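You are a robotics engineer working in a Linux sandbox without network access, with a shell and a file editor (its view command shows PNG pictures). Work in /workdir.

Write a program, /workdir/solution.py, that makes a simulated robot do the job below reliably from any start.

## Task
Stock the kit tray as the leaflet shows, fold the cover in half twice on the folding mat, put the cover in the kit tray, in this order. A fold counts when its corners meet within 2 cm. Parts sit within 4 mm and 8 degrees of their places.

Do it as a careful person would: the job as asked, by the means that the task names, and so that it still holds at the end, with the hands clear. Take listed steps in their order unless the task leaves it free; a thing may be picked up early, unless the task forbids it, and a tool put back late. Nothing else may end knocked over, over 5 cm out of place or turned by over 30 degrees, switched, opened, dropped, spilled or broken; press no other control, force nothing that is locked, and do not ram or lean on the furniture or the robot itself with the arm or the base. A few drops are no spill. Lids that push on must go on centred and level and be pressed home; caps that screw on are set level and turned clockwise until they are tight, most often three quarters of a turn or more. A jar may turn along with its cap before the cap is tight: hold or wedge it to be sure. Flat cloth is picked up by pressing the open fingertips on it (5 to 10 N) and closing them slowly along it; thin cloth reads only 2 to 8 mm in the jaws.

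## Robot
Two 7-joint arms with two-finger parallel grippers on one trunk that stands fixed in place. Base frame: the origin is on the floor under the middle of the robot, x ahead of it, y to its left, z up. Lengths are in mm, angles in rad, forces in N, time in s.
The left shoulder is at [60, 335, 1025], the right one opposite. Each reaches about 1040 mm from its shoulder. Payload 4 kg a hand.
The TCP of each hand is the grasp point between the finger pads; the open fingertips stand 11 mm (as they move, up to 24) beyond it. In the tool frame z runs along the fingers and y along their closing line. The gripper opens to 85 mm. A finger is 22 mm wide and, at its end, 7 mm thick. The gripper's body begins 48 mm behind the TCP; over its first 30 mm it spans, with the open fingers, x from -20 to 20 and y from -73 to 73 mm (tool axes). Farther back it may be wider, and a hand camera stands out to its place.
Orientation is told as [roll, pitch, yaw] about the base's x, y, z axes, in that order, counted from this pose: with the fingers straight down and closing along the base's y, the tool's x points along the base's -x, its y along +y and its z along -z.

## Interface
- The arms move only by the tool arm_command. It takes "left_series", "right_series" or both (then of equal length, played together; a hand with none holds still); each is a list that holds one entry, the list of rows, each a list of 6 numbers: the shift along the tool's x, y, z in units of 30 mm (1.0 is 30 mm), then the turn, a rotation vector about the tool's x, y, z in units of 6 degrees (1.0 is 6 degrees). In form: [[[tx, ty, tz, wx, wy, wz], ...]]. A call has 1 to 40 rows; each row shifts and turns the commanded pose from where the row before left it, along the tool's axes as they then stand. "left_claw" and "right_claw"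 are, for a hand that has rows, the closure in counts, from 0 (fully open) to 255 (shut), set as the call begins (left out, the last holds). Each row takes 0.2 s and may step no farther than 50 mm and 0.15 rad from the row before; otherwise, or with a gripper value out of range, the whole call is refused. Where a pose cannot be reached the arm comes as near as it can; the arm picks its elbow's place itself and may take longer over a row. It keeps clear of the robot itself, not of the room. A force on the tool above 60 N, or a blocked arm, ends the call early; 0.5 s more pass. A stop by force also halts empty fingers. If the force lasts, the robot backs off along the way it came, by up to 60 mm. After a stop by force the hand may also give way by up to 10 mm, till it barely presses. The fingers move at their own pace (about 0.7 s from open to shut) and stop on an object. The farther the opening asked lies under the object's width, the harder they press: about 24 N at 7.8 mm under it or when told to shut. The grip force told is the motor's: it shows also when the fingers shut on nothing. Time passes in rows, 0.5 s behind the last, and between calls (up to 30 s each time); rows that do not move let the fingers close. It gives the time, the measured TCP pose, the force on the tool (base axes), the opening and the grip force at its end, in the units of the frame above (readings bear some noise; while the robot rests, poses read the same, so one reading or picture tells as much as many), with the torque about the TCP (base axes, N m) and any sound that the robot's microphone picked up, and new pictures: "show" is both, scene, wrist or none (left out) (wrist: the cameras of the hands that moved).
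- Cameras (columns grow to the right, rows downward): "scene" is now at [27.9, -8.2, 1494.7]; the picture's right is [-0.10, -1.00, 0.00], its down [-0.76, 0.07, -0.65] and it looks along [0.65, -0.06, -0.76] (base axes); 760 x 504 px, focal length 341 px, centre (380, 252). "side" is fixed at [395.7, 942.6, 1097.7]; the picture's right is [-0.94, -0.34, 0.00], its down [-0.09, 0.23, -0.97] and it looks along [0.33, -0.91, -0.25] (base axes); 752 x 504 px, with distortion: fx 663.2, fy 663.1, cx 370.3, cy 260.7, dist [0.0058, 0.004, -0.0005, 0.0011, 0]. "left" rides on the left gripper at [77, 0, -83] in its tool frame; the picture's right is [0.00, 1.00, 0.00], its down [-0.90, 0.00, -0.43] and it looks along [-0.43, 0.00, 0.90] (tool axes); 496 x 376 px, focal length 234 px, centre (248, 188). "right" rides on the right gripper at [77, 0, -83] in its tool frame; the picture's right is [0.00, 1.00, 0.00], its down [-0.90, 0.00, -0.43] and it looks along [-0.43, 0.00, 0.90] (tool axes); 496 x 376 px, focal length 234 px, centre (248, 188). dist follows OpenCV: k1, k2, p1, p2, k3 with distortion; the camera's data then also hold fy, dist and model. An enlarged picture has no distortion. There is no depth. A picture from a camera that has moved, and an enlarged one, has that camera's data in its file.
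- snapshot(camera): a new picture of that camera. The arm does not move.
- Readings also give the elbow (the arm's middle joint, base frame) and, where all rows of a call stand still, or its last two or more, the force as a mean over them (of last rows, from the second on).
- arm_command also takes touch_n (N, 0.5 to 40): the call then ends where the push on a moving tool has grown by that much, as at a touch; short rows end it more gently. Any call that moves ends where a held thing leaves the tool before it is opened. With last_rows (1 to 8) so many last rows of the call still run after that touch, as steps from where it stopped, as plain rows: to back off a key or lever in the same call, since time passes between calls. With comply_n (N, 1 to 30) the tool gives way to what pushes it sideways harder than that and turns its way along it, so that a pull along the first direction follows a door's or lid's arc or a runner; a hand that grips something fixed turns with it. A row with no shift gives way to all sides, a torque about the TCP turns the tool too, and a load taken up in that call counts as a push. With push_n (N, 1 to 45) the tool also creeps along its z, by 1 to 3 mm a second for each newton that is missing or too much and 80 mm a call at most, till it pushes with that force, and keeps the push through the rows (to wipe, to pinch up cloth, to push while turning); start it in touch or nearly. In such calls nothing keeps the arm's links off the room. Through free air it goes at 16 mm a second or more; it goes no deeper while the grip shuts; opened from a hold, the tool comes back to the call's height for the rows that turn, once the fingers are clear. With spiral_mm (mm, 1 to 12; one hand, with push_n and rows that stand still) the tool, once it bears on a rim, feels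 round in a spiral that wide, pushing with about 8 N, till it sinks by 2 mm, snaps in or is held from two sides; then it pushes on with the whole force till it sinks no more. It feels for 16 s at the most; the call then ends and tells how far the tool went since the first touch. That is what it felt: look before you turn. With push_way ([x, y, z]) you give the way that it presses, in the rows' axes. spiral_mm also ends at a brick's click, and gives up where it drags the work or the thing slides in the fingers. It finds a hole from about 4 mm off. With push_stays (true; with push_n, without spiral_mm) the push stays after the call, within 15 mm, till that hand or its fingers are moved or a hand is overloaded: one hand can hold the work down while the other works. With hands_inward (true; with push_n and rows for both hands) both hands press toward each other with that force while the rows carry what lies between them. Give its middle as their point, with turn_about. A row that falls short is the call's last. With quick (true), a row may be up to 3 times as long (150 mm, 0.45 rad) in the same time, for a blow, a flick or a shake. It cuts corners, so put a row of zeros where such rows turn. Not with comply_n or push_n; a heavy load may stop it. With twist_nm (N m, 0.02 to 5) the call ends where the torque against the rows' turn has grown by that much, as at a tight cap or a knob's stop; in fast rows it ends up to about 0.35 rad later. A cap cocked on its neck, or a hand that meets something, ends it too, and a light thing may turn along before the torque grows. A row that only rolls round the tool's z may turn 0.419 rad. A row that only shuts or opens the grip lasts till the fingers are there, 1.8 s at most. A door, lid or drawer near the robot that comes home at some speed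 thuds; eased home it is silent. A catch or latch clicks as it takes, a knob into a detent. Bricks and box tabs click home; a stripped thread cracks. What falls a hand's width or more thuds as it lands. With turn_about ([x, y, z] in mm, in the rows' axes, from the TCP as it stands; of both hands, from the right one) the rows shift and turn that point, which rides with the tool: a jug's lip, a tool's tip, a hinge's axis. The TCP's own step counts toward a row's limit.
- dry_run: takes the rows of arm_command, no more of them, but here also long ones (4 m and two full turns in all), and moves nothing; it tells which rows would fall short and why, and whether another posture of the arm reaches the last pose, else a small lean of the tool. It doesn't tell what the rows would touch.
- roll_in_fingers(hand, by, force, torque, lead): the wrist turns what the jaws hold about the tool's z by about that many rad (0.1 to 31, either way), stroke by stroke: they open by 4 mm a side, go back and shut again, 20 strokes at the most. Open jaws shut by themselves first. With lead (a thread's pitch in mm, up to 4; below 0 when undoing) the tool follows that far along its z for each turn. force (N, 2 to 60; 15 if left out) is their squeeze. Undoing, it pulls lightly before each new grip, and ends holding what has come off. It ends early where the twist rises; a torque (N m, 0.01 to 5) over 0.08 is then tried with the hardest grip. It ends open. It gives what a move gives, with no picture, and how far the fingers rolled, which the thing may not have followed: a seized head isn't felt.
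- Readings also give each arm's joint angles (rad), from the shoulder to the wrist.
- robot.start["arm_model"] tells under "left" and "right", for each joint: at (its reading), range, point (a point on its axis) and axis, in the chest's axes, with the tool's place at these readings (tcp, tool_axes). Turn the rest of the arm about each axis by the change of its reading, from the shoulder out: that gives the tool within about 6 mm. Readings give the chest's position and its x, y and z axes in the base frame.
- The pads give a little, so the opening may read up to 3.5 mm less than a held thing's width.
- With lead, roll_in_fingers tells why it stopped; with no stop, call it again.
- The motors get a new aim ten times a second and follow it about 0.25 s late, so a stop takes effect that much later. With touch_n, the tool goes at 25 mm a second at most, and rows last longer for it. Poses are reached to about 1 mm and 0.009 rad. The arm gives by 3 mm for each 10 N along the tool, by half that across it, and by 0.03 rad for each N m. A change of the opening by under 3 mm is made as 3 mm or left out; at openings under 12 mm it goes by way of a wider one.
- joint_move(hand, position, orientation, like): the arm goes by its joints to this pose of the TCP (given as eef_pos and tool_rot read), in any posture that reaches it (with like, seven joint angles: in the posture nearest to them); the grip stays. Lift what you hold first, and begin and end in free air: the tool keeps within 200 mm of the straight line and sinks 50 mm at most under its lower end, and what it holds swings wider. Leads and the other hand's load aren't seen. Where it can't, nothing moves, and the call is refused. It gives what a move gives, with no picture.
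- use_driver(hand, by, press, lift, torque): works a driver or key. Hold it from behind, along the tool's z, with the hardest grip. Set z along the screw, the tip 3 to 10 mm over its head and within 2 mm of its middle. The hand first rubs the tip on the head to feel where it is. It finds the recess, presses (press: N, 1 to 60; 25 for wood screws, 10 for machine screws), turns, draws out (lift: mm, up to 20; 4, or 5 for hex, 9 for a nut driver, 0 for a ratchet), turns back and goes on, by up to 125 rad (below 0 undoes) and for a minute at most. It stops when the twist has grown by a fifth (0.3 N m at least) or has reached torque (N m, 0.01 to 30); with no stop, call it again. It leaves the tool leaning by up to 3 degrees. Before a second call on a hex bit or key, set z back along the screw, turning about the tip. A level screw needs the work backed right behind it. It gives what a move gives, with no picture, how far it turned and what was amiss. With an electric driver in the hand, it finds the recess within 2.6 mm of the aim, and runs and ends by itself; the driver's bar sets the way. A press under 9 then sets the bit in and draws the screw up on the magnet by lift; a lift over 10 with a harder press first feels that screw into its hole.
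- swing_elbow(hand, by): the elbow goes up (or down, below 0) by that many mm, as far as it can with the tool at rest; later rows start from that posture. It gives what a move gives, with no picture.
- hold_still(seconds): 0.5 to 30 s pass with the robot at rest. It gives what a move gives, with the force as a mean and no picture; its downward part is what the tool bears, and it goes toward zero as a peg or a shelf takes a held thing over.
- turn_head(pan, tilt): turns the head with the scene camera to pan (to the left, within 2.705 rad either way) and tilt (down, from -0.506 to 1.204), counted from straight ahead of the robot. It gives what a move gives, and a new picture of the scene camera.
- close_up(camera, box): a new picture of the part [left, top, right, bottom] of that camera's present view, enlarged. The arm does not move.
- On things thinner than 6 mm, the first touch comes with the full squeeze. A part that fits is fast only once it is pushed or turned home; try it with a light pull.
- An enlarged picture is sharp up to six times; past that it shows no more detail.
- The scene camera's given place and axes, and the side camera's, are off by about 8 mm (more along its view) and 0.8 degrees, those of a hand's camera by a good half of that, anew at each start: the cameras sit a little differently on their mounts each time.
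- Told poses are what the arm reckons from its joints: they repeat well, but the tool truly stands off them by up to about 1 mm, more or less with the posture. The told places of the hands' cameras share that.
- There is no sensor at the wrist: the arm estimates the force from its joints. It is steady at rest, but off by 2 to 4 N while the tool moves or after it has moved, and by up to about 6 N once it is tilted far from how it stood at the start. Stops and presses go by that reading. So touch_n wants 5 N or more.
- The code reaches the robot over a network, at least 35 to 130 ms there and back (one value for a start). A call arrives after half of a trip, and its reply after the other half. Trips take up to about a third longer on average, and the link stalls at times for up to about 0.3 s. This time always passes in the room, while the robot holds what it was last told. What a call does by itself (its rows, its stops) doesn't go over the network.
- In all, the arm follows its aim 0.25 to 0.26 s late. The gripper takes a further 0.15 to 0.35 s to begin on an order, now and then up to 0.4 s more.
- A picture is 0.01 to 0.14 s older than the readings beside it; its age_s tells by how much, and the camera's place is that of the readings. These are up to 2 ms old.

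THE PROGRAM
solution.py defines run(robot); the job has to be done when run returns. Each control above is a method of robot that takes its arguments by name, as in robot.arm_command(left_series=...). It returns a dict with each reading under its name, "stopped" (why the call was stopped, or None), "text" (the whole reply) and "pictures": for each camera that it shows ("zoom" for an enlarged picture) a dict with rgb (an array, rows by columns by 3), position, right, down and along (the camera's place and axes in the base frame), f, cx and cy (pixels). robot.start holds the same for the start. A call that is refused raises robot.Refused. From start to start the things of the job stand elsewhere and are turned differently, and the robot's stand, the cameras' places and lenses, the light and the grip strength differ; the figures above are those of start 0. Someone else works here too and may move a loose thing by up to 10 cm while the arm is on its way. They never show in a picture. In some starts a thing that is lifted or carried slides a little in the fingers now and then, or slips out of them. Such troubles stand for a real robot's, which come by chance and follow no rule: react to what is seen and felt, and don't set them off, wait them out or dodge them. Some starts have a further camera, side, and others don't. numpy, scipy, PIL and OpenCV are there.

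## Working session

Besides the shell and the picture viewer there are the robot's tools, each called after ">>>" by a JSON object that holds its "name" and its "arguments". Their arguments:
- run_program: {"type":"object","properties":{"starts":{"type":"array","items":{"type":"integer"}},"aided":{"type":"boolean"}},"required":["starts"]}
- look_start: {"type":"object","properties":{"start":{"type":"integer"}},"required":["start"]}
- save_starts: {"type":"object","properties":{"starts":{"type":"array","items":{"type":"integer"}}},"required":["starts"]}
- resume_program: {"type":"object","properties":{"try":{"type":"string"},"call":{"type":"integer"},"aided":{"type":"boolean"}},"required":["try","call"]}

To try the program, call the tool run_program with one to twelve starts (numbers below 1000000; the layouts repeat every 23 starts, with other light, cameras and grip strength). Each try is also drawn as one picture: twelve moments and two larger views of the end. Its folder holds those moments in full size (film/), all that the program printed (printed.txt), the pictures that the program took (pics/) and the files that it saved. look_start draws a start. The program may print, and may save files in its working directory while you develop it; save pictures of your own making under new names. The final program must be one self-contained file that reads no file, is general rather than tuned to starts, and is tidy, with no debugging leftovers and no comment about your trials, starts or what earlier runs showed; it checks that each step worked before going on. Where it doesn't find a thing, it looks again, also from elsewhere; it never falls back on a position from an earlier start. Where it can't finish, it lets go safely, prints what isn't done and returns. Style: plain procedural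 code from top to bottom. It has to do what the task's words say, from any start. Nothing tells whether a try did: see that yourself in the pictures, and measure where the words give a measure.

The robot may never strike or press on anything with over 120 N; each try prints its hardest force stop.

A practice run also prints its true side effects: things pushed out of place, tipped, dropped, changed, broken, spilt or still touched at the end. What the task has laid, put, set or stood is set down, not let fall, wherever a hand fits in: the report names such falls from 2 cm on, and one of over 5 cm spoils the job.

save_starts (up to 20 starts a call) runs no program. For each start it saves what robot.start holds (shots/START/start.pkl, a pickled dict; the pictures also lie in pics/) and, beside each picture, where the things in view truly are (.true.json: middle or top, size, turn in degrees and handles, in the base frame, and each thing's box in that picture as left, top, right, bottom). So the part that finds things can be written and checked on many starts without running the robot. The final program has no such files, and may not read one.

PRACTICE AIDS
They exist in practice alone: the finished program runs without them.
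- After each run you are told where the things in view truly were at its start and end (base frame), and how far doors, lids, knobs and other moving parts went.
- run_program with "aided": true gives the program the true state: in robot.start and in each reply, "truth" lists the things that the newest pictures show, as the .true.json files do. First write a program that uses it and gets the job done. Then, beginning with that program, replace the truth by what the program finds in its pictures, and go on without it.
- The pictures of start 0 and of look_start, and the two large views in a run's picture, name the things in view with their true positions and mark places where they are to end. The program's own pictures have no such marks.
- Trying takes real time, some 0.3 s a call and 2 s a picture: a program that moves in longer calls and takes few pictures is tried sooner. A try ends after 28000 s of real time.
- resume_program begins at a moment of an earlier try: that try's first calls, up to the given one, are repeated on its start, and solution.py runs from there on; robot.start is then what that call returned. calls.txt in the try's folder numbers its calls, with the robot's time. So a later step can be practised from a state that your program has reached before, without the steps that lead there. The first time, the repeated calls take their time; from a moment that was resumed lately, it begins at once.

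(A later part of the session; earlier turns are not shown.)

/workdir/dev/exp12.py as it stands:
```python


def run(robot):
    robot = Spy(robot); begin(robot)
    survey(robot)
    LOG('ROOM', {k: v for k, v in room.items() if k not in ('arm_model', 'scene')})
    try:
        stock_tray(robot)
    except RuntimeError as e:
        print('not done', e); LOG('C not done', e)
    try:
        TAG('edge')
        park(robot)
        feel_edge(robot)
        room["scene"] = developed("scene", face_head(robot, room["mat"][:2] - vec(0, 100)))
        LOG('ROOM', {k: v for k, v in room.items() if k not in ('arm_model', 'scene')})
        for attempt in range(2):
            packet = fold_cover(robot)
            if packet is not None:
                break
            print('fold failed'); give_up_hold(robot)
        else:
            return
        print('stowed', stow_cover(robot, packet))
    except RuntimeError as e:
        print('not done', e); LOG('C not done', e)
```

>>> {"name": "run_program", "arguments": {"starts": [90,91,92,93,94,95,96,97,98,99,62,79], "aided": true}}

```text
start 90: the program ran to its end; ended at 827 s after 497 calls; force stops 0; side effects: none; picture: runs/050_start90/film.png
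truly, at the start (base frame, mm): thread spool middle [607.0, -534.0, 773.0], turned -93.0 degrees; webbing coil middle [640.0, -23.0, 752.0], turned 90.0 degrees; piping reel middle [565.0, -142.0, 752.0], turned -94.0 degrees; webbing coil middle [557.0, -305.0, 752.0], turned 178.0 degrees; piping reel middle [534.0, -221.0, 752.0], turned -144.0 degrees; tack box middle [603.0, -450.0, 762.0], turned 177.0 degrees; cover middle [674.0, 373.0, 763.0], its own corners [[758.0, 374.0, 743.0], [680.0, 270.0, 743.0], [698.0, 325.0, 791.0], [619.0, 486.0, 743.0]], 22% lying open; folding mat top [718.0, 292.0, 742.0], turned -90.0 degrees; kit tray top [818.0, -248.0, 744.0], turned -90.0 degrees; kit tray middle [778.0, -248.0, 765.0], turned -90.0 degrees
truly, at the end (base frame, mm): thread spool middle [660.0, -140.0, 777.0], turned 120.0 degrees; webbing coil middle [661.0, -213.0, 781.0], turned 92.0 degrees; piping reel middle [583.0, -195.0, 765.0], turned -94.0 degrees; webbing coil middle [660.0, -212.0, 756.0], turned 173.0 degrees; piping reel middle [660.0, -283.0, 756.0], turned -148.0 degrees; tack box middle [603.0, -450.0, 762.0], turned 177.0 degrees; cover middle [811.0, -243.0, 750.0], its own corners [[722.0, -156.0, 745.0], [723.0, -157.0, 758.0], [718.0, -158.0, 750.0], [724.0, -153.0, 745.0]], 23% lying open; folding mat top [718.0, 292.0, 742.0], turned -90.0 degrees; kit tray top [818.0, -248.0, 744.0], turned -90.0 degrees; kit tray middle [778.0, -248.0, 765.0], turned -90.0 degrees; leaflet middle [1054.0, -235.0, 873.0], turned -91.0 degrees
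not done the reel could not be put into the tray
stowed True

start 91: the program ran to its end; ended at 552 s after 321 calls; force stops 0; side effects: none; picture: runs/050_start91/film.png
truly, at the start (base frame, mm): thread spool middle [567.0, -275.0, 773.0], turned 21.0 degrees; webbing coil middle [551.0, -33.0, 752.0], turned 70.0 degrees; piping reel middle [665.0, -86.0, 752.0], turned -61.0 degrees; webbing coil middle [634.0, -544.0, 752.0], turned 144.0 degrees; piping reel middle [546.0, -157.0, 752.0], turned -21.0 degrees; tack box middle [566.0, -438.0, 762.0], turned 15.0 degrees; cover middle [696.0, 297.0, 763.0], its own corners [[796.0, 290.0, 743.0], [695.0, 198.0, 743.0], [711.0, 261.0, 785.0], [674.0, 392.0, 743.0]], 27% lying open; folding mat top [718.0, 242.0, 742.0], turned -90.0 degrees; kit tray top [818.0, -298.0, 744.0], turned -90.0 degrees; kit tray middle [778.0, -298.0, 765.0], turned -90.0 degrees
truly, at the end (base frame, mm): thread spool middle [660.0, -190.0, 777.0], turned 24.0 degrees; webbing coil middle [660.0, -262.0, 756.0], turned 65.0 degrees; piping reel middle [661.0, -335.0, 781.0], turned -59.0 degrees; webbing coil middle [660.0, -262.0, 781.0], turned 148.0 degrees; piping reel middle [660.0, -335.0, 756.0], turned -28.0 degrees; tack box middle [660.0, -405.0, 766.0], turned 90.0 degrees; cover middle [820.0, -284.0, 750.0], its own corners [[744.0, -186.0, 760.0], [737.0, -190.0, 745.0], [745.0, -176.0, 746.0], [746.0, -184.0, 748.0]], 23% lying open; folding mat top [718.0, 242.0, 742.0], turned -90.0 degrees; kit tray top [818.0, -298.0, 744.0], turned -90.0 degrees; kit tray middle [778.0, -298.0, 765.0], turned -90.0 degrees; leaflet middle [1069.0, -273.0, 873.0], turned -91.0 degrees
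stowed True

start 92: the program ran to its end; ended at 446 s after 269 calls; force stops 0; side effects: none; picture: runs/050_start92/film.png
truly, at the start (base frame, mm): thread spool middle [547.0, -353.0, 773.0], turned 141.0 degrees; webbing coil middle [675.0, -124.0, 752.0], turned -157.0 degrees; piping reel middle [575.0, -138.0, 752.0], turned -118.0 degrees; webbing coil middle [545.0, -474.0, 752.0], turned -28.0 degrees; piping reel middle [551.0, -230.0, 752.0], turned 92.0 degrees; tack box middle [592.0, -597.0, 762.0], turned 103.0 degrees; cover middle [692.0, 199.0, 764.0], its own corners [[776.0, 234.0, 743.0], [728.0, 108.0, 743.0], [747.0, 175.0, 790.0], [626.0, 341.0, 748.0]], 23% lying open; kit tray top [818.0, -348.0, 744.0], turned -90.0 degrees
truly, at the end (base frame, mm): thread spool middle [661.0, -241.0, 777.0], turned 144.0 degrees; webbing coil middle [661.0, -311.0, 781.0], turned -154.0 degrees; piping reel middle [661.0, -383.0, 756.0], turned -124.0 degrees; webbing coil middle [661.0, -311.0, 756.0], turned -33.0 degrees; piping reel middle [661.0, -383.0, 781.0], turned 95.0 degrees; tack box middle [659.0, -456.0, 766.0], turned 90.0 degrees; cover middle [813.0, -343.0, 748.0], its own corners [[730.0, -243.0, 751.0], [734.0, -242.0, 745.0], [728.0, -246.0, 747.0], [730.0, -244.0, 748.0]], 24% lying open; folding mat top [718.0, 192.0, 742.0], turned -90.0 degrees; kit tray top [818.0, -348.0, 744.0], turned -90.0 degrees; kit tray middle [778.0, -348.0, 765.0], turned -90.0 degrees; leaflet middle [1062.0, -350.0, 873.0], turned -92.0 degrees
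stowed True

start 93: the program ran to its end; ended at 598 s after 341 calls; force stops 0; side effects: none; picture: runs/050_start93/film.png
truly, at the start (base frame, mm): thread spool middle [567.0, -433.0, 773.0], turned 112.0 degrees; webbing coil middle [657.0, -196.0, 752.0], turned 8.0 degrees; piping reel middle [560.0, -214.0, 752.0], turned -111.0 degrees; webbing coil middle [526.0, -599.0, 752.0], turned 162.0 degrees; piping reel middle [558.0, -349.0, 752.0], turned 47.0 degrees; tack box middle [632.0, -630.0, 762.0], turned 128.0 degrees; cover middle [684.0, 142.0, 766.0], its own corners [[754.0, 195.0, 743.0], [732.0, 60.0, 743.0], [674.0, 114.0, 801.0], [604.0, 206.0, 743.0]], 20% lying open; kit tray top [818.0, -398.0, 744.0], turned -90.0 degrees; kit tray middle [778.0, -398.0, 765.0], turned -90.0 degrees
truly, at the end (base frame, mm): thread spool middle [659.0, -290.0, 777.0], turned 115.0 degrees; webbing coil middle [660.0, -362.0, 756.0], turned 2.0 degrees; piping reel middle [659.0, -433.0, 756.0], turned -116.0 degrees; webbing coil middle [660.0, -362.0, 781.0], turned 165.0 degrees; piping reel middle [660.0, -433.0, 781.0], turned 50.0 degrees; tack box middle [661.0, -506.0, 766.0], turned 90.0 degrees; cover middle [805.0, -402.0, 749.0], its own corners [[718.0, -319.0, 745.0], [710.0, -321.0, 750.0], [706.0, -312.0, 748.0], [715.0, -318.0, 746.0]], 25% lying open; folding mat top [718.0, 142.0, 742.0], turned -90.0 degrees; kit tray top [818.0, -398.0, 744.0], turned -90.0 degrees; kit tray middle [778.0, -398.0, 765.0], turned -90.0 degrees; leaflet middle [1066.0, -441.0, 873.0], turned -90.0 degrees
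stowed True

start 94: the program ran to its end; ended at 594 s after 344 calls; force stops 0; side effects: none; picture: runs/050_start94/film.png
truly, at the start (base frame, mm): thread spool middle [536.0, -335.0, 773.0], turned -91.0 degrees; webbing coil middle [626.0, -126.0, 752.0], turned -74.0 degrees; piping reel middle [550.0, -145.0, 752.0], turned -75.0 degrees; webbing coil middle [544.0, -426.0, 752.0], turned 173.0 degrees; piping reel middle [554.0, -262.0, 752.0], turned -90.0 degrees; tack box middle [650.0, -558.0, 762.0], turned -150.0 degrees; cover middle [687.0, 155.0, 764.0], its own corners [[780.0, 174.0, 743.0], [723.0, 51.0, 743.0], [677.0, 105.0, 811.0], [646.0, 234.0, 743.0]], 25% lying open; folding mat top [718.0, 192.0, 742.0], turned -90.0 degrees; kit tray top [818.0, -348.0, 744.0], turned -90.0 degrees; kit tray middle [778.0, -348.0, 765.0], turned -90.0 degrees
truly, at the end (base frame, mm): thread spool middle [660.0, -239.0, 777.0], turned -88.0 degrees; webbing coil middle [661.0, -312.0, 781.0], turned -71.0 degrees; piping reel middle [660.0, -384.0, 781.0], turned -72.0 degrees; webbing coil middle [661.0, -312.0, 756.0], turned 168.0 degrees; piping reel middle [661.0, -384.0, 756.0], turned -97.0 degrees; tack box middle [658.0, -457.0, 766.0], turned -90.0 degrees; cover middle [820.0, -350.0, 750.0], its own corners [[749.0, -248.0, 759.0], [748.0, -245.0, 745.0], [745.0, -245.0, 747.0], [753.0, -245.0, 749.0]], 23% lying open; folding mat top [718.0, 192.0, 742.0], turned -90.0 degrees; kit tray top [818.0, -348.0, 744.0], turned -90.0 degrees; kit tray middle [778.0, -348.0, 765.0], turned -90.0 degrees; leaflet middle [1054.0, -349.0, 873.0], turned -90.0 degrees
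stowed True

start 95: the program ran to its end; ended at 668 s after 386 calls; force stops 0; side effects: none; picture: runs/050_start95/film.png
truly, at the start (base frame, mm): thread spool middle [541.0, -358.0, 773.0], turned -116.0 degrees; webbing coil middle [523.0, -107.0, 752.0], turned -27.0 degrees; piping reel middle [715.0, -144.0, 752.0], turned 146.0 degrees; webbing coil middle [568.0, -454.0, 752.0], turned -96.0 degrees; piping reel middle [541.0, -241.0, 752.0], turned -134.0 degrees; tack box middle [635.0, -614.0, 762.0], turned 100.0 degrees; cover middle [712.0, 245.0, 764.0], its own corners [[803.0, 256.0, 743.0], [725.0, 140.0, 743.0], [714.0, 213.0, 799.0], [670.0, 354.0, 743.0]], 24% lying open; folding mat top [718.0, 192.0, 742.0], turned -90.0 degrees; kit tray top [818.0, -348.0, 744.0], turned -90.0 degrees; kit tray middle [778.0, -348.0, 765.0], turned -90.0 degrees
truly, at the end (base frame, mm): thread spool middle [660.0, -239.0, 777.0], turned -112.0 degrees; webbing coil middle [661.0, -311.0, 781.0], turned -24.0 degrees; piping reel middle [659.0, -384.0, 781.0], turned 150.0 degrees; webbing coil middle [661.0, -311.0, 756.0], turned -101.0 degrees; piping reel middle [660.0, -384.0, 756.0], turned -140.0 degrees; tack box middle [660.0, -455.0, 766.0], turned 90.0 degrees; cover middle [816.0, -345.0, 749.0], its own corners [[731.0, -229.0, 747.0], [734.0, -260.0, 746.0], [734.0, -260.0, 745.0], [728.0, -246.0, 757.0]], 26% lying open; folding mat top [718.0, 192.0, 742.0], turned -90.0 degrees; kit tray top [818.0, -348.0, 744.0], turned -90.0 degrees; kit tray middle [778.0, -348.0, 765.0], turned -90.0 degrees; leaflet middle [1068.0, -365.0, 873.0], turned -89.0 degrees
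stowed True

start 96: the program ran to its end; ended at 676 s after 401 calls; force stops 0; side effects: none; picture: runs/050_start96/film.png
truly, at the start (base frame, mm): thread spool middle [567.0, -376.0, 773.0], turned -73.0 degrees; webbing coil middle [543.0, -77.0, 753.0], turned -52.0 degrees; piping reel middle [667.0, -143.0, 752.0], turned -61.0 degrees; webbing coil middle [544.0, -477.0, 752.0], turned 25.0 degrees; piping reel middle [557.0, -186.0, 752.0], turned -105.0 degrees; tack box middle [597.0, -603.0, 762.0], turned -168.0 degrees; cover middle [674.0, 211.0, 766.0], its own corners [[754.0, 263.0, 743.0], [749.0, 127.0, 743.0], [750.0, 202.0, 787.0], [582.0, 270.0, 743.0]], 24% lying open; kit tray top [818.0, -348.0, 744.0], turned -90.0 degrees; kit tray middle [778.0, -348.0, 765.0], turned -90.0 degrees
truly, at the end (base frame, mm): thread spool middle [661.0, -239.0, 777.0], turned -68.0 degrees; webbing coil middle [661.0, -313.0, 781.0], turned -49.0 degrees; piping reel middle [661.0, -383.0, 756.0], turned -67.0 degrees; webbing coil middle [661.0, -311.0, 756.0], turned 19.0 degrees; piping reel middle [660.0, -383.0, 781.0], turned -98.0 degrees; tack box middle [659.0, -455.0, 766.0], turned 90.0 degrees; cover middle [806.0, -346.0, 749.0], its own corners [[712.0, -259.0, 751.0], [730.0, -255.0, 747.0], [728.0, -249.0, 745.0], [722.0, -257.0, 767.0]], 25% lying open; folding mat top [718.0, 192.0, 742.0], turned -90.0 degrees; kit tray top [818.0, -348.0, 744.0], turned -90.0 degrees; kit tray middle [778.0, -348.0, 765.0], turned -90.0 degrees; leaflet middle [1069.0, -324.0, 873.0], turned -89.0 degrees
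stowed True

start 97: the program ran to its end; ended at 477 s after 292 calls; force stops 0; side effects: none; picture: runs/050_start97/film.png
truly, at the start (base frame, mm): thread spool middle [564.0, -357.0, 773.0], turned -162.0 degrees; webbing coil middle [645.0, -83.0, 753.0], turned 154.0 degrees; piping reel middle [569.0, -175.0, 752.0], turned -106.0 degrees; webbing coil middle [586.0, -555.0, 752.0], turned 106.0 degrees; piping reel middle [550.0, -273.0, 752.0], turned -70.0 degrees; tack box middle [535.0, -439.0, 762.0], turned 150.0 degrees; cover middle [679.0, 269.0, 765.0], its own corners [[768.0, 279.0, 743.0], [693.0, 167.0, 743.0], [706.0, 221.0, 779.0], [645.0, 421.0, 743.0]], 24% lying open; folding mat top [718.0, 192.0, 742.0], turned -90.0 degrees; kit tray top [818.0, -348.0, 744.0], turned -90.0 degrees; kit tray middle [778.0, -348.0, 765.0], turned -90.0 degrees
truly, at the end (base frame, mm): thread spool middle [659.0, -240.0, 777.0], turned -159.0 degrees; webbing coil middle [660.0, -311.0, 781.0], turned 157.0 degrees; piping reel middle [660.0, -384.0, 756.0], turned -110.0 degrees; webbing coil middle [659.0, -312.0, 756.0], turned 102.0 degrees; piping reel middle [659.0, -384.0, 781.0], turned -66.0 degrees; tack box middle [660.0, -456.0, 766.0], turned 90.0 degrees; cover middle [809.0, -348.0, 749.0], its own corners [[710.0, -266.0, 758.0], [713.0, -272.0, 746.0], [712.0, -267.0, 745.0], [712.0, -274.0, 756.0]], 24% lying open; folding mat top [718.0, 192.0, 742.0], turned -90.0 degrees; kit tray top [818.0, -348.0, 744.0], turned -90.0 degrees; kit tray middle [778.0, -348.0, 765.0], turned -90.0 degrees; leaflet middle [1059.0, -336.0, 873.0], turned -90.0 degrees
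stowed True

start 98: the program ran to its end; ended at 540 s after 328 calls; force stops 0; side effects: none; picture: runs/050_start98/film.png
truly, at the start (base frame, mm): thread spool middle [571.0, -280.0, 773.0], turned 165.0 degrees; webbing coil middle [546.0, -72.0, 754.0], turned 170.0 degrees; piping reel middle [564.0, -202.0, 752.0], turned 96.0 degrees; webbing coil middle [565.0, -393.0, 752.0], turned -99.0 degrees; piping reel middle [719.0, -145.0, 752.0], turned 79.0 degrees; tack box middle [615.0, -622.0, 762.0], turned 85.0 degrees; cover middle [666.0, 175.0, 764.0], its own corners [[763.0, 180.0, 743.0], [676.0, 77.0, 743.0], [688.0, 103.0, 776.0], [675.0, 334.0, 743.0]], 24% lying open; folding mat top [718.0, 192.0, 742.0], turned -90.0 degrees; kit tray top [818.0, -348.0, 744.0], turned -90.0 degrees
truly, at the end (base frame, mm): thread spool middle [661.0, -239.0, 777.0], turned 168.0 degrees; webbing coil middle [660.0, -311.0, 781.0], turned 173.0 degrees; piping reel middle [661.0, -383.0, 756.0], turned 90.0 degrees; webbing coil middle [661.0, -311.0, 756.0], turned -105.0 degrees; piping reel middle [660.0, -384.0, 781.0], turned 84.0 degrees; tack box middle [660.0, -456.0, 766.0], turned 90.0 degrees; cover middle [812.0, -345.0, 749.0], its own corners [[726.0, -249.0, 747.0], [736.0, -243.0, 749.0], [734.0, -241.0, 745.0], [735.0, -242.0, 756.0]], 25% lying open; folding mat top [718.0, 192.0, 742.0], turned -90.0 degrees; kit tray top [818.0, -348.0, 744.0], turned -90.0 degrees; kit tray middle [778.0, -348.0, 765.0], turned -90.0 degrees; leaflet middle [1062.0, -384.0, 873.0], turned -88.0 degrees
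stowed True

start 99: the program ran to its end; ended at 785 s after 434 calls; force stops 0; side effects: none; picture: runs/050_start99/film.png
truly, at the start (base frame, mm): thread spool middle [624.0, -535.0, 773.0], turned 140.0 degrees; webbing coil middle [547.0, -82.0, 752.0], turned 168.0 degrees; piping reel middle [730.0, -52.0, 752.0], turned 36.0 degrees; webbing coil middle [549.0, -569.0, 752.0], turned 12.0 degrees; piping reel middle [559.0, -190.0, 752.0], turned 18.0 degrees; tack box middle [526.0, -433.0, 762.0], turned -82.0 degrees; cover middle [698.0, 254.0, 765.0], its own corners [[785.0, 289.0, 743.0], [751.0, 159.0, 743.0], [726.0, 219.0, 788.0], [634.0, 323.0, 743.0]], 21% lying open; folding mat top [718.0, 242.0, 742.0], turned -90.0 degrees; kit tray top [818.0, -298.0, 744.0], turned -90.0 degrees
truly, at the end (base frame, mm): thread spool middle [661.0, -190.0, 777.0], turned 144.0 degrees; webbing coil middle [660.0, -261.0, 756.0], turned 163.0 degrees; piping reel middle [661.0, -334.0, 781.0], turned 40.0 degrees; webbing coil middle [660.0, -262.0, 781.0], turned -15.0 degrees; piping reel middle [660.0, -333.0, 756.0], turned 11.0 degrees; tack box middle [661.0, -406.0, 766.0], turned -90.0 degrees; cover middle [811.0, -306.0, 750.0], its own corners [[703.0, -228.0, 745.0], [703.0, -237.0, 745.0], [736.0, -217.0, 745.0], [720.0, -227.0, 758.0]], 25% lying open; folding mat top [718.0, 242.0, 742.0], turned -90.0 degrees; kit tray top [818.0, -298.0, 744.0], turned -90.0 degrees; kit tray middle [778.0, -298.0, 765.0], turned -90.0 degrees; leaflet middle [1071.0, -329.0, 873.0], turned -90.0 degrees
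fold failed
stowed True

start 62: the program ran to its end; ended at 840 s after 449 calls; force stops 0; side effects: none; picture: runs/050_start62/film.png
truly, at the start (base frame, mm): thread spool middle [566.0, -448.0, 773.0], turned 49.0 degrees; webbing coil middle [543.0, -212.0, 752.0], turned -106.0 degrees; piping reel middle [752.0, -212.0, 752.0], turned 132.0 degrees; webbing coil middle [565.0, -528.0, 752.0], turned 67.0 degrees; piping reel middle [558.0, -320.0, 752.0], turned 136.0 degrees; tack box middle [570.0, -678.0, 762.0], turned -79.0 degrees; cover middle [656.0, 75.0, 763.0], its own corners [[756.0, 109.0, 744.0], [692.0, -17.0, 743.0], [668.0, 51.0, 795.0], [538.0, 203.0, 743.0]], 29% lying open; kit tray top [818.0, -448.0, 744.0], turned -90.0 degrees
truly, at the end (base frame, mm): thread spool middle [659.0, -339.0, 777.0], turned 51.0 degrees; webbing coil middle [660.0, -412.0, 781.0], turned -103.0 degrees; piping reel middle [660.0, -484.0, 781.0], turned 135.0 degrees; webbing coil middle [661.0, -411.0, 756.0], turned 61.0 degrees; piping reel middle [660.0, -483.0, 756.0], turned 131.0 degrees; tack box middle [660.0, -556.0, 766.0], turned -90.0 degrees; cover middle [792.0, -43.0, 748.0], its own corners [[698.0, 40.0, 749.0], [740.0, 65.0, 747.0], [731.0, 61.0, 757.0], [692.0, 37.0, 753.0]], 26% lying open; folding mat top [718.0, 92.0, 742.0], turned -90.0 degrees; kit tray top [818.0, -448.0, 744.0], turned -90.0 degrees
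fold failed
fold failed

start 79: the program ran to its end; ended at 518 s after 308 calls; force stops 0; side effects: none; picture: runs/050_start79/film.png
truly, at the start (base frame, mm): thread spool middle [640.0, -40.0, 773.0], turned -153.0 degrees; webbing coil middle [567.0, -219.0, 752.0], turned -69.0 degrees; piping reel middle [531.0, -4.0, 752.0], turned -89.0 degrees; webbing coil middle [559.0, -327.0, 752.0], turned 69.0 degrees; piping reel middle [531.0, -484.0, 752.0], turned -146.0 degrees; tack box middle [620.0, -443.0, 762.0], turned -69.0 degrees; cover middle [696.0, 282.0, 765.0], its own corners [[769.0, 327.0, 743.0], [753.0, 194.0, 743.0], [736.0, 264.0, 766.0], [624.0, 362.0, 743.0]], 19% lying open; folding mat top [718.0, 292.0, 742.0], turned -90.0 degrees; kit tray top [818.0, -248.0, 744.0], turned -90.0 degrees; kit tray middle [778.0, -248.0, 765.0], turned -90.0 degrees
truly, at the end (base frame, mm): thread spool middle [660.0, -140.0, 777.0], turned -149.0 degrees; webbing coil middle [660.0, -212.0, 756.0], turned -74.0 degrees; piping reel middle [660.0, -283.0, 756.0], turned -95.0 degrees; webbing coil middle [660.0, -212.0, 781.0], turned 72.0 degrees; piping reel middle [660.0, -283.0, 781.0], turned -142.0 degrees; tack box middle [658.0, -356.0, 766.0], turned -90.0 degrees; cover middle [811.0, -240.0, 748.0], its own corners [[722.0, -149.0, 761.0], [718.0, -160.0, 752.0], [720.0, -146.0, 755.0], [718.0, -153.0, 755.0]], 25% lying open; folding mat top [718.0, 292.0, 742.0], turned -90.0 degrees; kit tray top [818.0, -248.0, 744.0], turned -90.0 degrees; kit tray middle [778.0, -248.0, 765.0], turned -90.0 degrees; leaflet middle [1062.0, -195.0, 873.0], turned -88.0 degrees
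stowed True
```

```bash
cd /workdir; python dev/t_fold.py 050 | cut -c1-165; for s in 62 79 90 91 92 93 94 95 96 97 98 99; do echo "== $s $(grep -E '^C delta (seen|pinched|end)' runs/050_start$s/log.txt | awk '{printf "%s%s ", ($3=="seen"?"":$3=="pinched"?"P("$4")":"E"), $NF}')"; done
```

```text
050/62 n3 flat 3,3,0 3,6,0 -7,-13,0 0,4,0 | strip R 3,-13,1 L 5,-24,-32 | pac -10,3,13 -25,-16,9 -24,-11,18 gap 31
050/62 n5 flat 4,5,0 0,13,11 0,-19,2 -3,0,0 | strip R -5,-5,-32 L -8,-12,-7 | pac -9,-4,10 -48,-28,6 -42,-25,2 gap 55
050/79 n3 flat 4,1,-2 -2,1,12 3,-3,0 -5,0,5 | strip R 0,-11,-2 L 5,-4,-7 | pac 4,18,-1 4,14,0 -5,2,2 gap 18 | end 2,14,3 1,7,3 -1,-1,7 gap 15
050/90 n5 flat 2,0,9 -2,14,1 -2,-14,14 2,0,1 | strip R 4,0,-3 L 14,-3,-11 | pac 6,-2,2 0,-11,4 0,-9,13 gap 15 | end 3,2,0 -3,-4,5 -9,-17,12 gap 25
050/91 n4 flat 7,1,6 -5,6,16 -3,-7,12 1,0,0 | strip R 7,-8,-5 L 11,-8,-9 | pac 9,17,0 11,9,2 8,8,12 gap 19 | end 8,13,3 10,5,4 5,-8,13 gap 23
050/92 n2 flat 2,-2,-1 -4,4,14 4,-3,5 -3,0,0 | strip R 12,-2,-7 L 2,-2,-4 | pac -5,-5,2 -4,-3,3 -4,-4,6 gap 8 | end -6,-4,2 -4,-2,3 -4,-1,6 gap 7
050/93 n4 flat 2,0,4 -6,8,15 0,-2,0 4,-6,0 | strip R 9,-2,-12 L -2,10,-3 | pac -1,1,4 -7,-2,5 -6,-25,5 gap 26 | end -3,1,1 -12,7,3 -8,-2,5 gap 14
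050/94 n5 flat 11,12,17 -1,1,14 -7,-14,11 -2,0,0 | strip R 16,-21,-30 L 12,-12,-9 | pac -3,0,2 8,3,1 7,8,11 gap 15 | end -3,0,3 3,-1,4 -3,-11,10 gap 15
050/95 n6 flat -1,-2,2 -1,7,14 2,-4,1 0,-1,9 | strip R 2,3,0 L 4,6,-5 | pac 1,-2,2 -13,-7,4 -22,-34,8 gap 41 | end 0,0,1 -3,31,2 -6,14,12 gap 31
050/96 n5 flat 0,-3,0 -5,8,10 1,-2,14 3,-2,8 | strip R 3,9,4 L 9,8,-22 | pac 4,-6,2 -9,-5,11 -19,-31,13 gap 38 | end 3,-7,1 -11,-13,9 -8,-29,17 gap 34
050/97 n2 flat -3,-3,-2 0,8,0 4,-3,3 0,-1,0 | strip R 3,11,0 L 1,7,1 | pac 7,-2,1 8,5,19 -2,-17,5 gap 27 | end 1,-5,1 -2,1,13 0,-7,11 gap 13
050/98 n2 flat -2,0,5 4,3,1 0,-5,13 -1,2,2 | strip R 8,1,-7 L 11,1,-12 | pac 2,-3,2 -5,-3,1 -9,-12,9 gap 17 | end 2,-3,4 -8,-9,2 -8,-15,10 gap 19
050/99 n4 flat -2,0,4 5,0,7 -2,-4,16 0,2,0
050/99 n2 flat 2,-2,0 -5,11,1 4,-8,2 -1,0,6 | strip R -17,19,-18 L 8,16,-12 | pac -33,-24,0 -30,-12,2 -31,-48,11 gap 58 | end -32,-22,0 -30,-11,1 -20,-14,14 gap 38 |
== 62 32 30 
== 79 19 19 P(w3.6)17 E16 16 15 
== 90 16 P(w3.1)22 E25 25 14 
== 91 19 P(w2.3)18 E23 23 17 
== 92 8 P(w3.9)10 E7 7 
== 93 26 9 P(w1.9)10 E14 14 
== 94 16 8 P(w2.4)17 E15 15 14 
== 95 41 21 23 P(w4.0)22 E31 31 
== 96 39 26 27 P(w3.2)34 E35 35 40 24 
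== 97 28 21 19 P(w3.1)15 E14 14 
== 98 17 18 15 P(w6.5)17 E20 20 15 
== 99 58 40 39 P(w0.0)39 E39 P(w3.3)39 E38 38 39 
```

```bash
cd /workdir; ls; ls dev; wc -l dev/head.py dev/motion.py dev/dbg.py dev/vision.py dev/survey.py dev/stock.py dev/rescue.py dev/cloth.py dev/fold.py dev/exp12.py
```

```text
__pycache__
dev
pics
runs
shots
solution.py
start0
view
BA007.pkl
E007.pkl
base0.py
base1.py
box.pkl
cam.py
cl.sh
cloth.py
cloth_032.py
cloth_old.py
data.py
dbg.py
exp10.py
exp11.py
exp12.py
exp2.py
exp3.py
exp4.py
exp5.py
exp6.py
exp7.py
exp8.py
exp9.py
exp_common.py
fold.py
fold_032.py
fold_047.py
head.py
kin.py
lg.sh
mk.sh
mkr.py
motion.py
rescue.py
sheet.py
sl.sh
sp.sh
stock.py
survey.py
t_ba.py
t_box.py
t_box2.py
t_cal.py
t_coarse.py
t_col.py
t_corner.py
t_crop.py
t_fing.py
t_fold.py
t_fold1.py
t_fold2.py
t_fold3.py
t_mock.py
t_peg.py
t_pick.py
t_pinch.py
t_pinch2.py
t_plan.py
t_red.py
t_resc.py
t_resc2.py
t_resc3.py
t_sheet.py
t_side.py
t_stage.py
t_tips.py
t_tray.py
vision.py
x1.py
x10.py
x11.py
x12.py
x13.py
x14.py
x15.py
x15b.py
x16.py
x17.py
x18.py
x19.py
x2.py
x20.py
x21.py
x22.py
x3.py
x4.py
x5.py
x6.py
x7.py
x8.py
x9.py
xc.py
   41 dev/head.py
  185 dev/motion.py
   62 dev/dbg.py
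  342 dev/vision.py
   72 dev/survey.py
  239 dev/stock.py
  217 dev/rescue.py
  361 dev/cloth.py
  264 dev/fold.py
   26 dev/exp12.py
 1809 total
```

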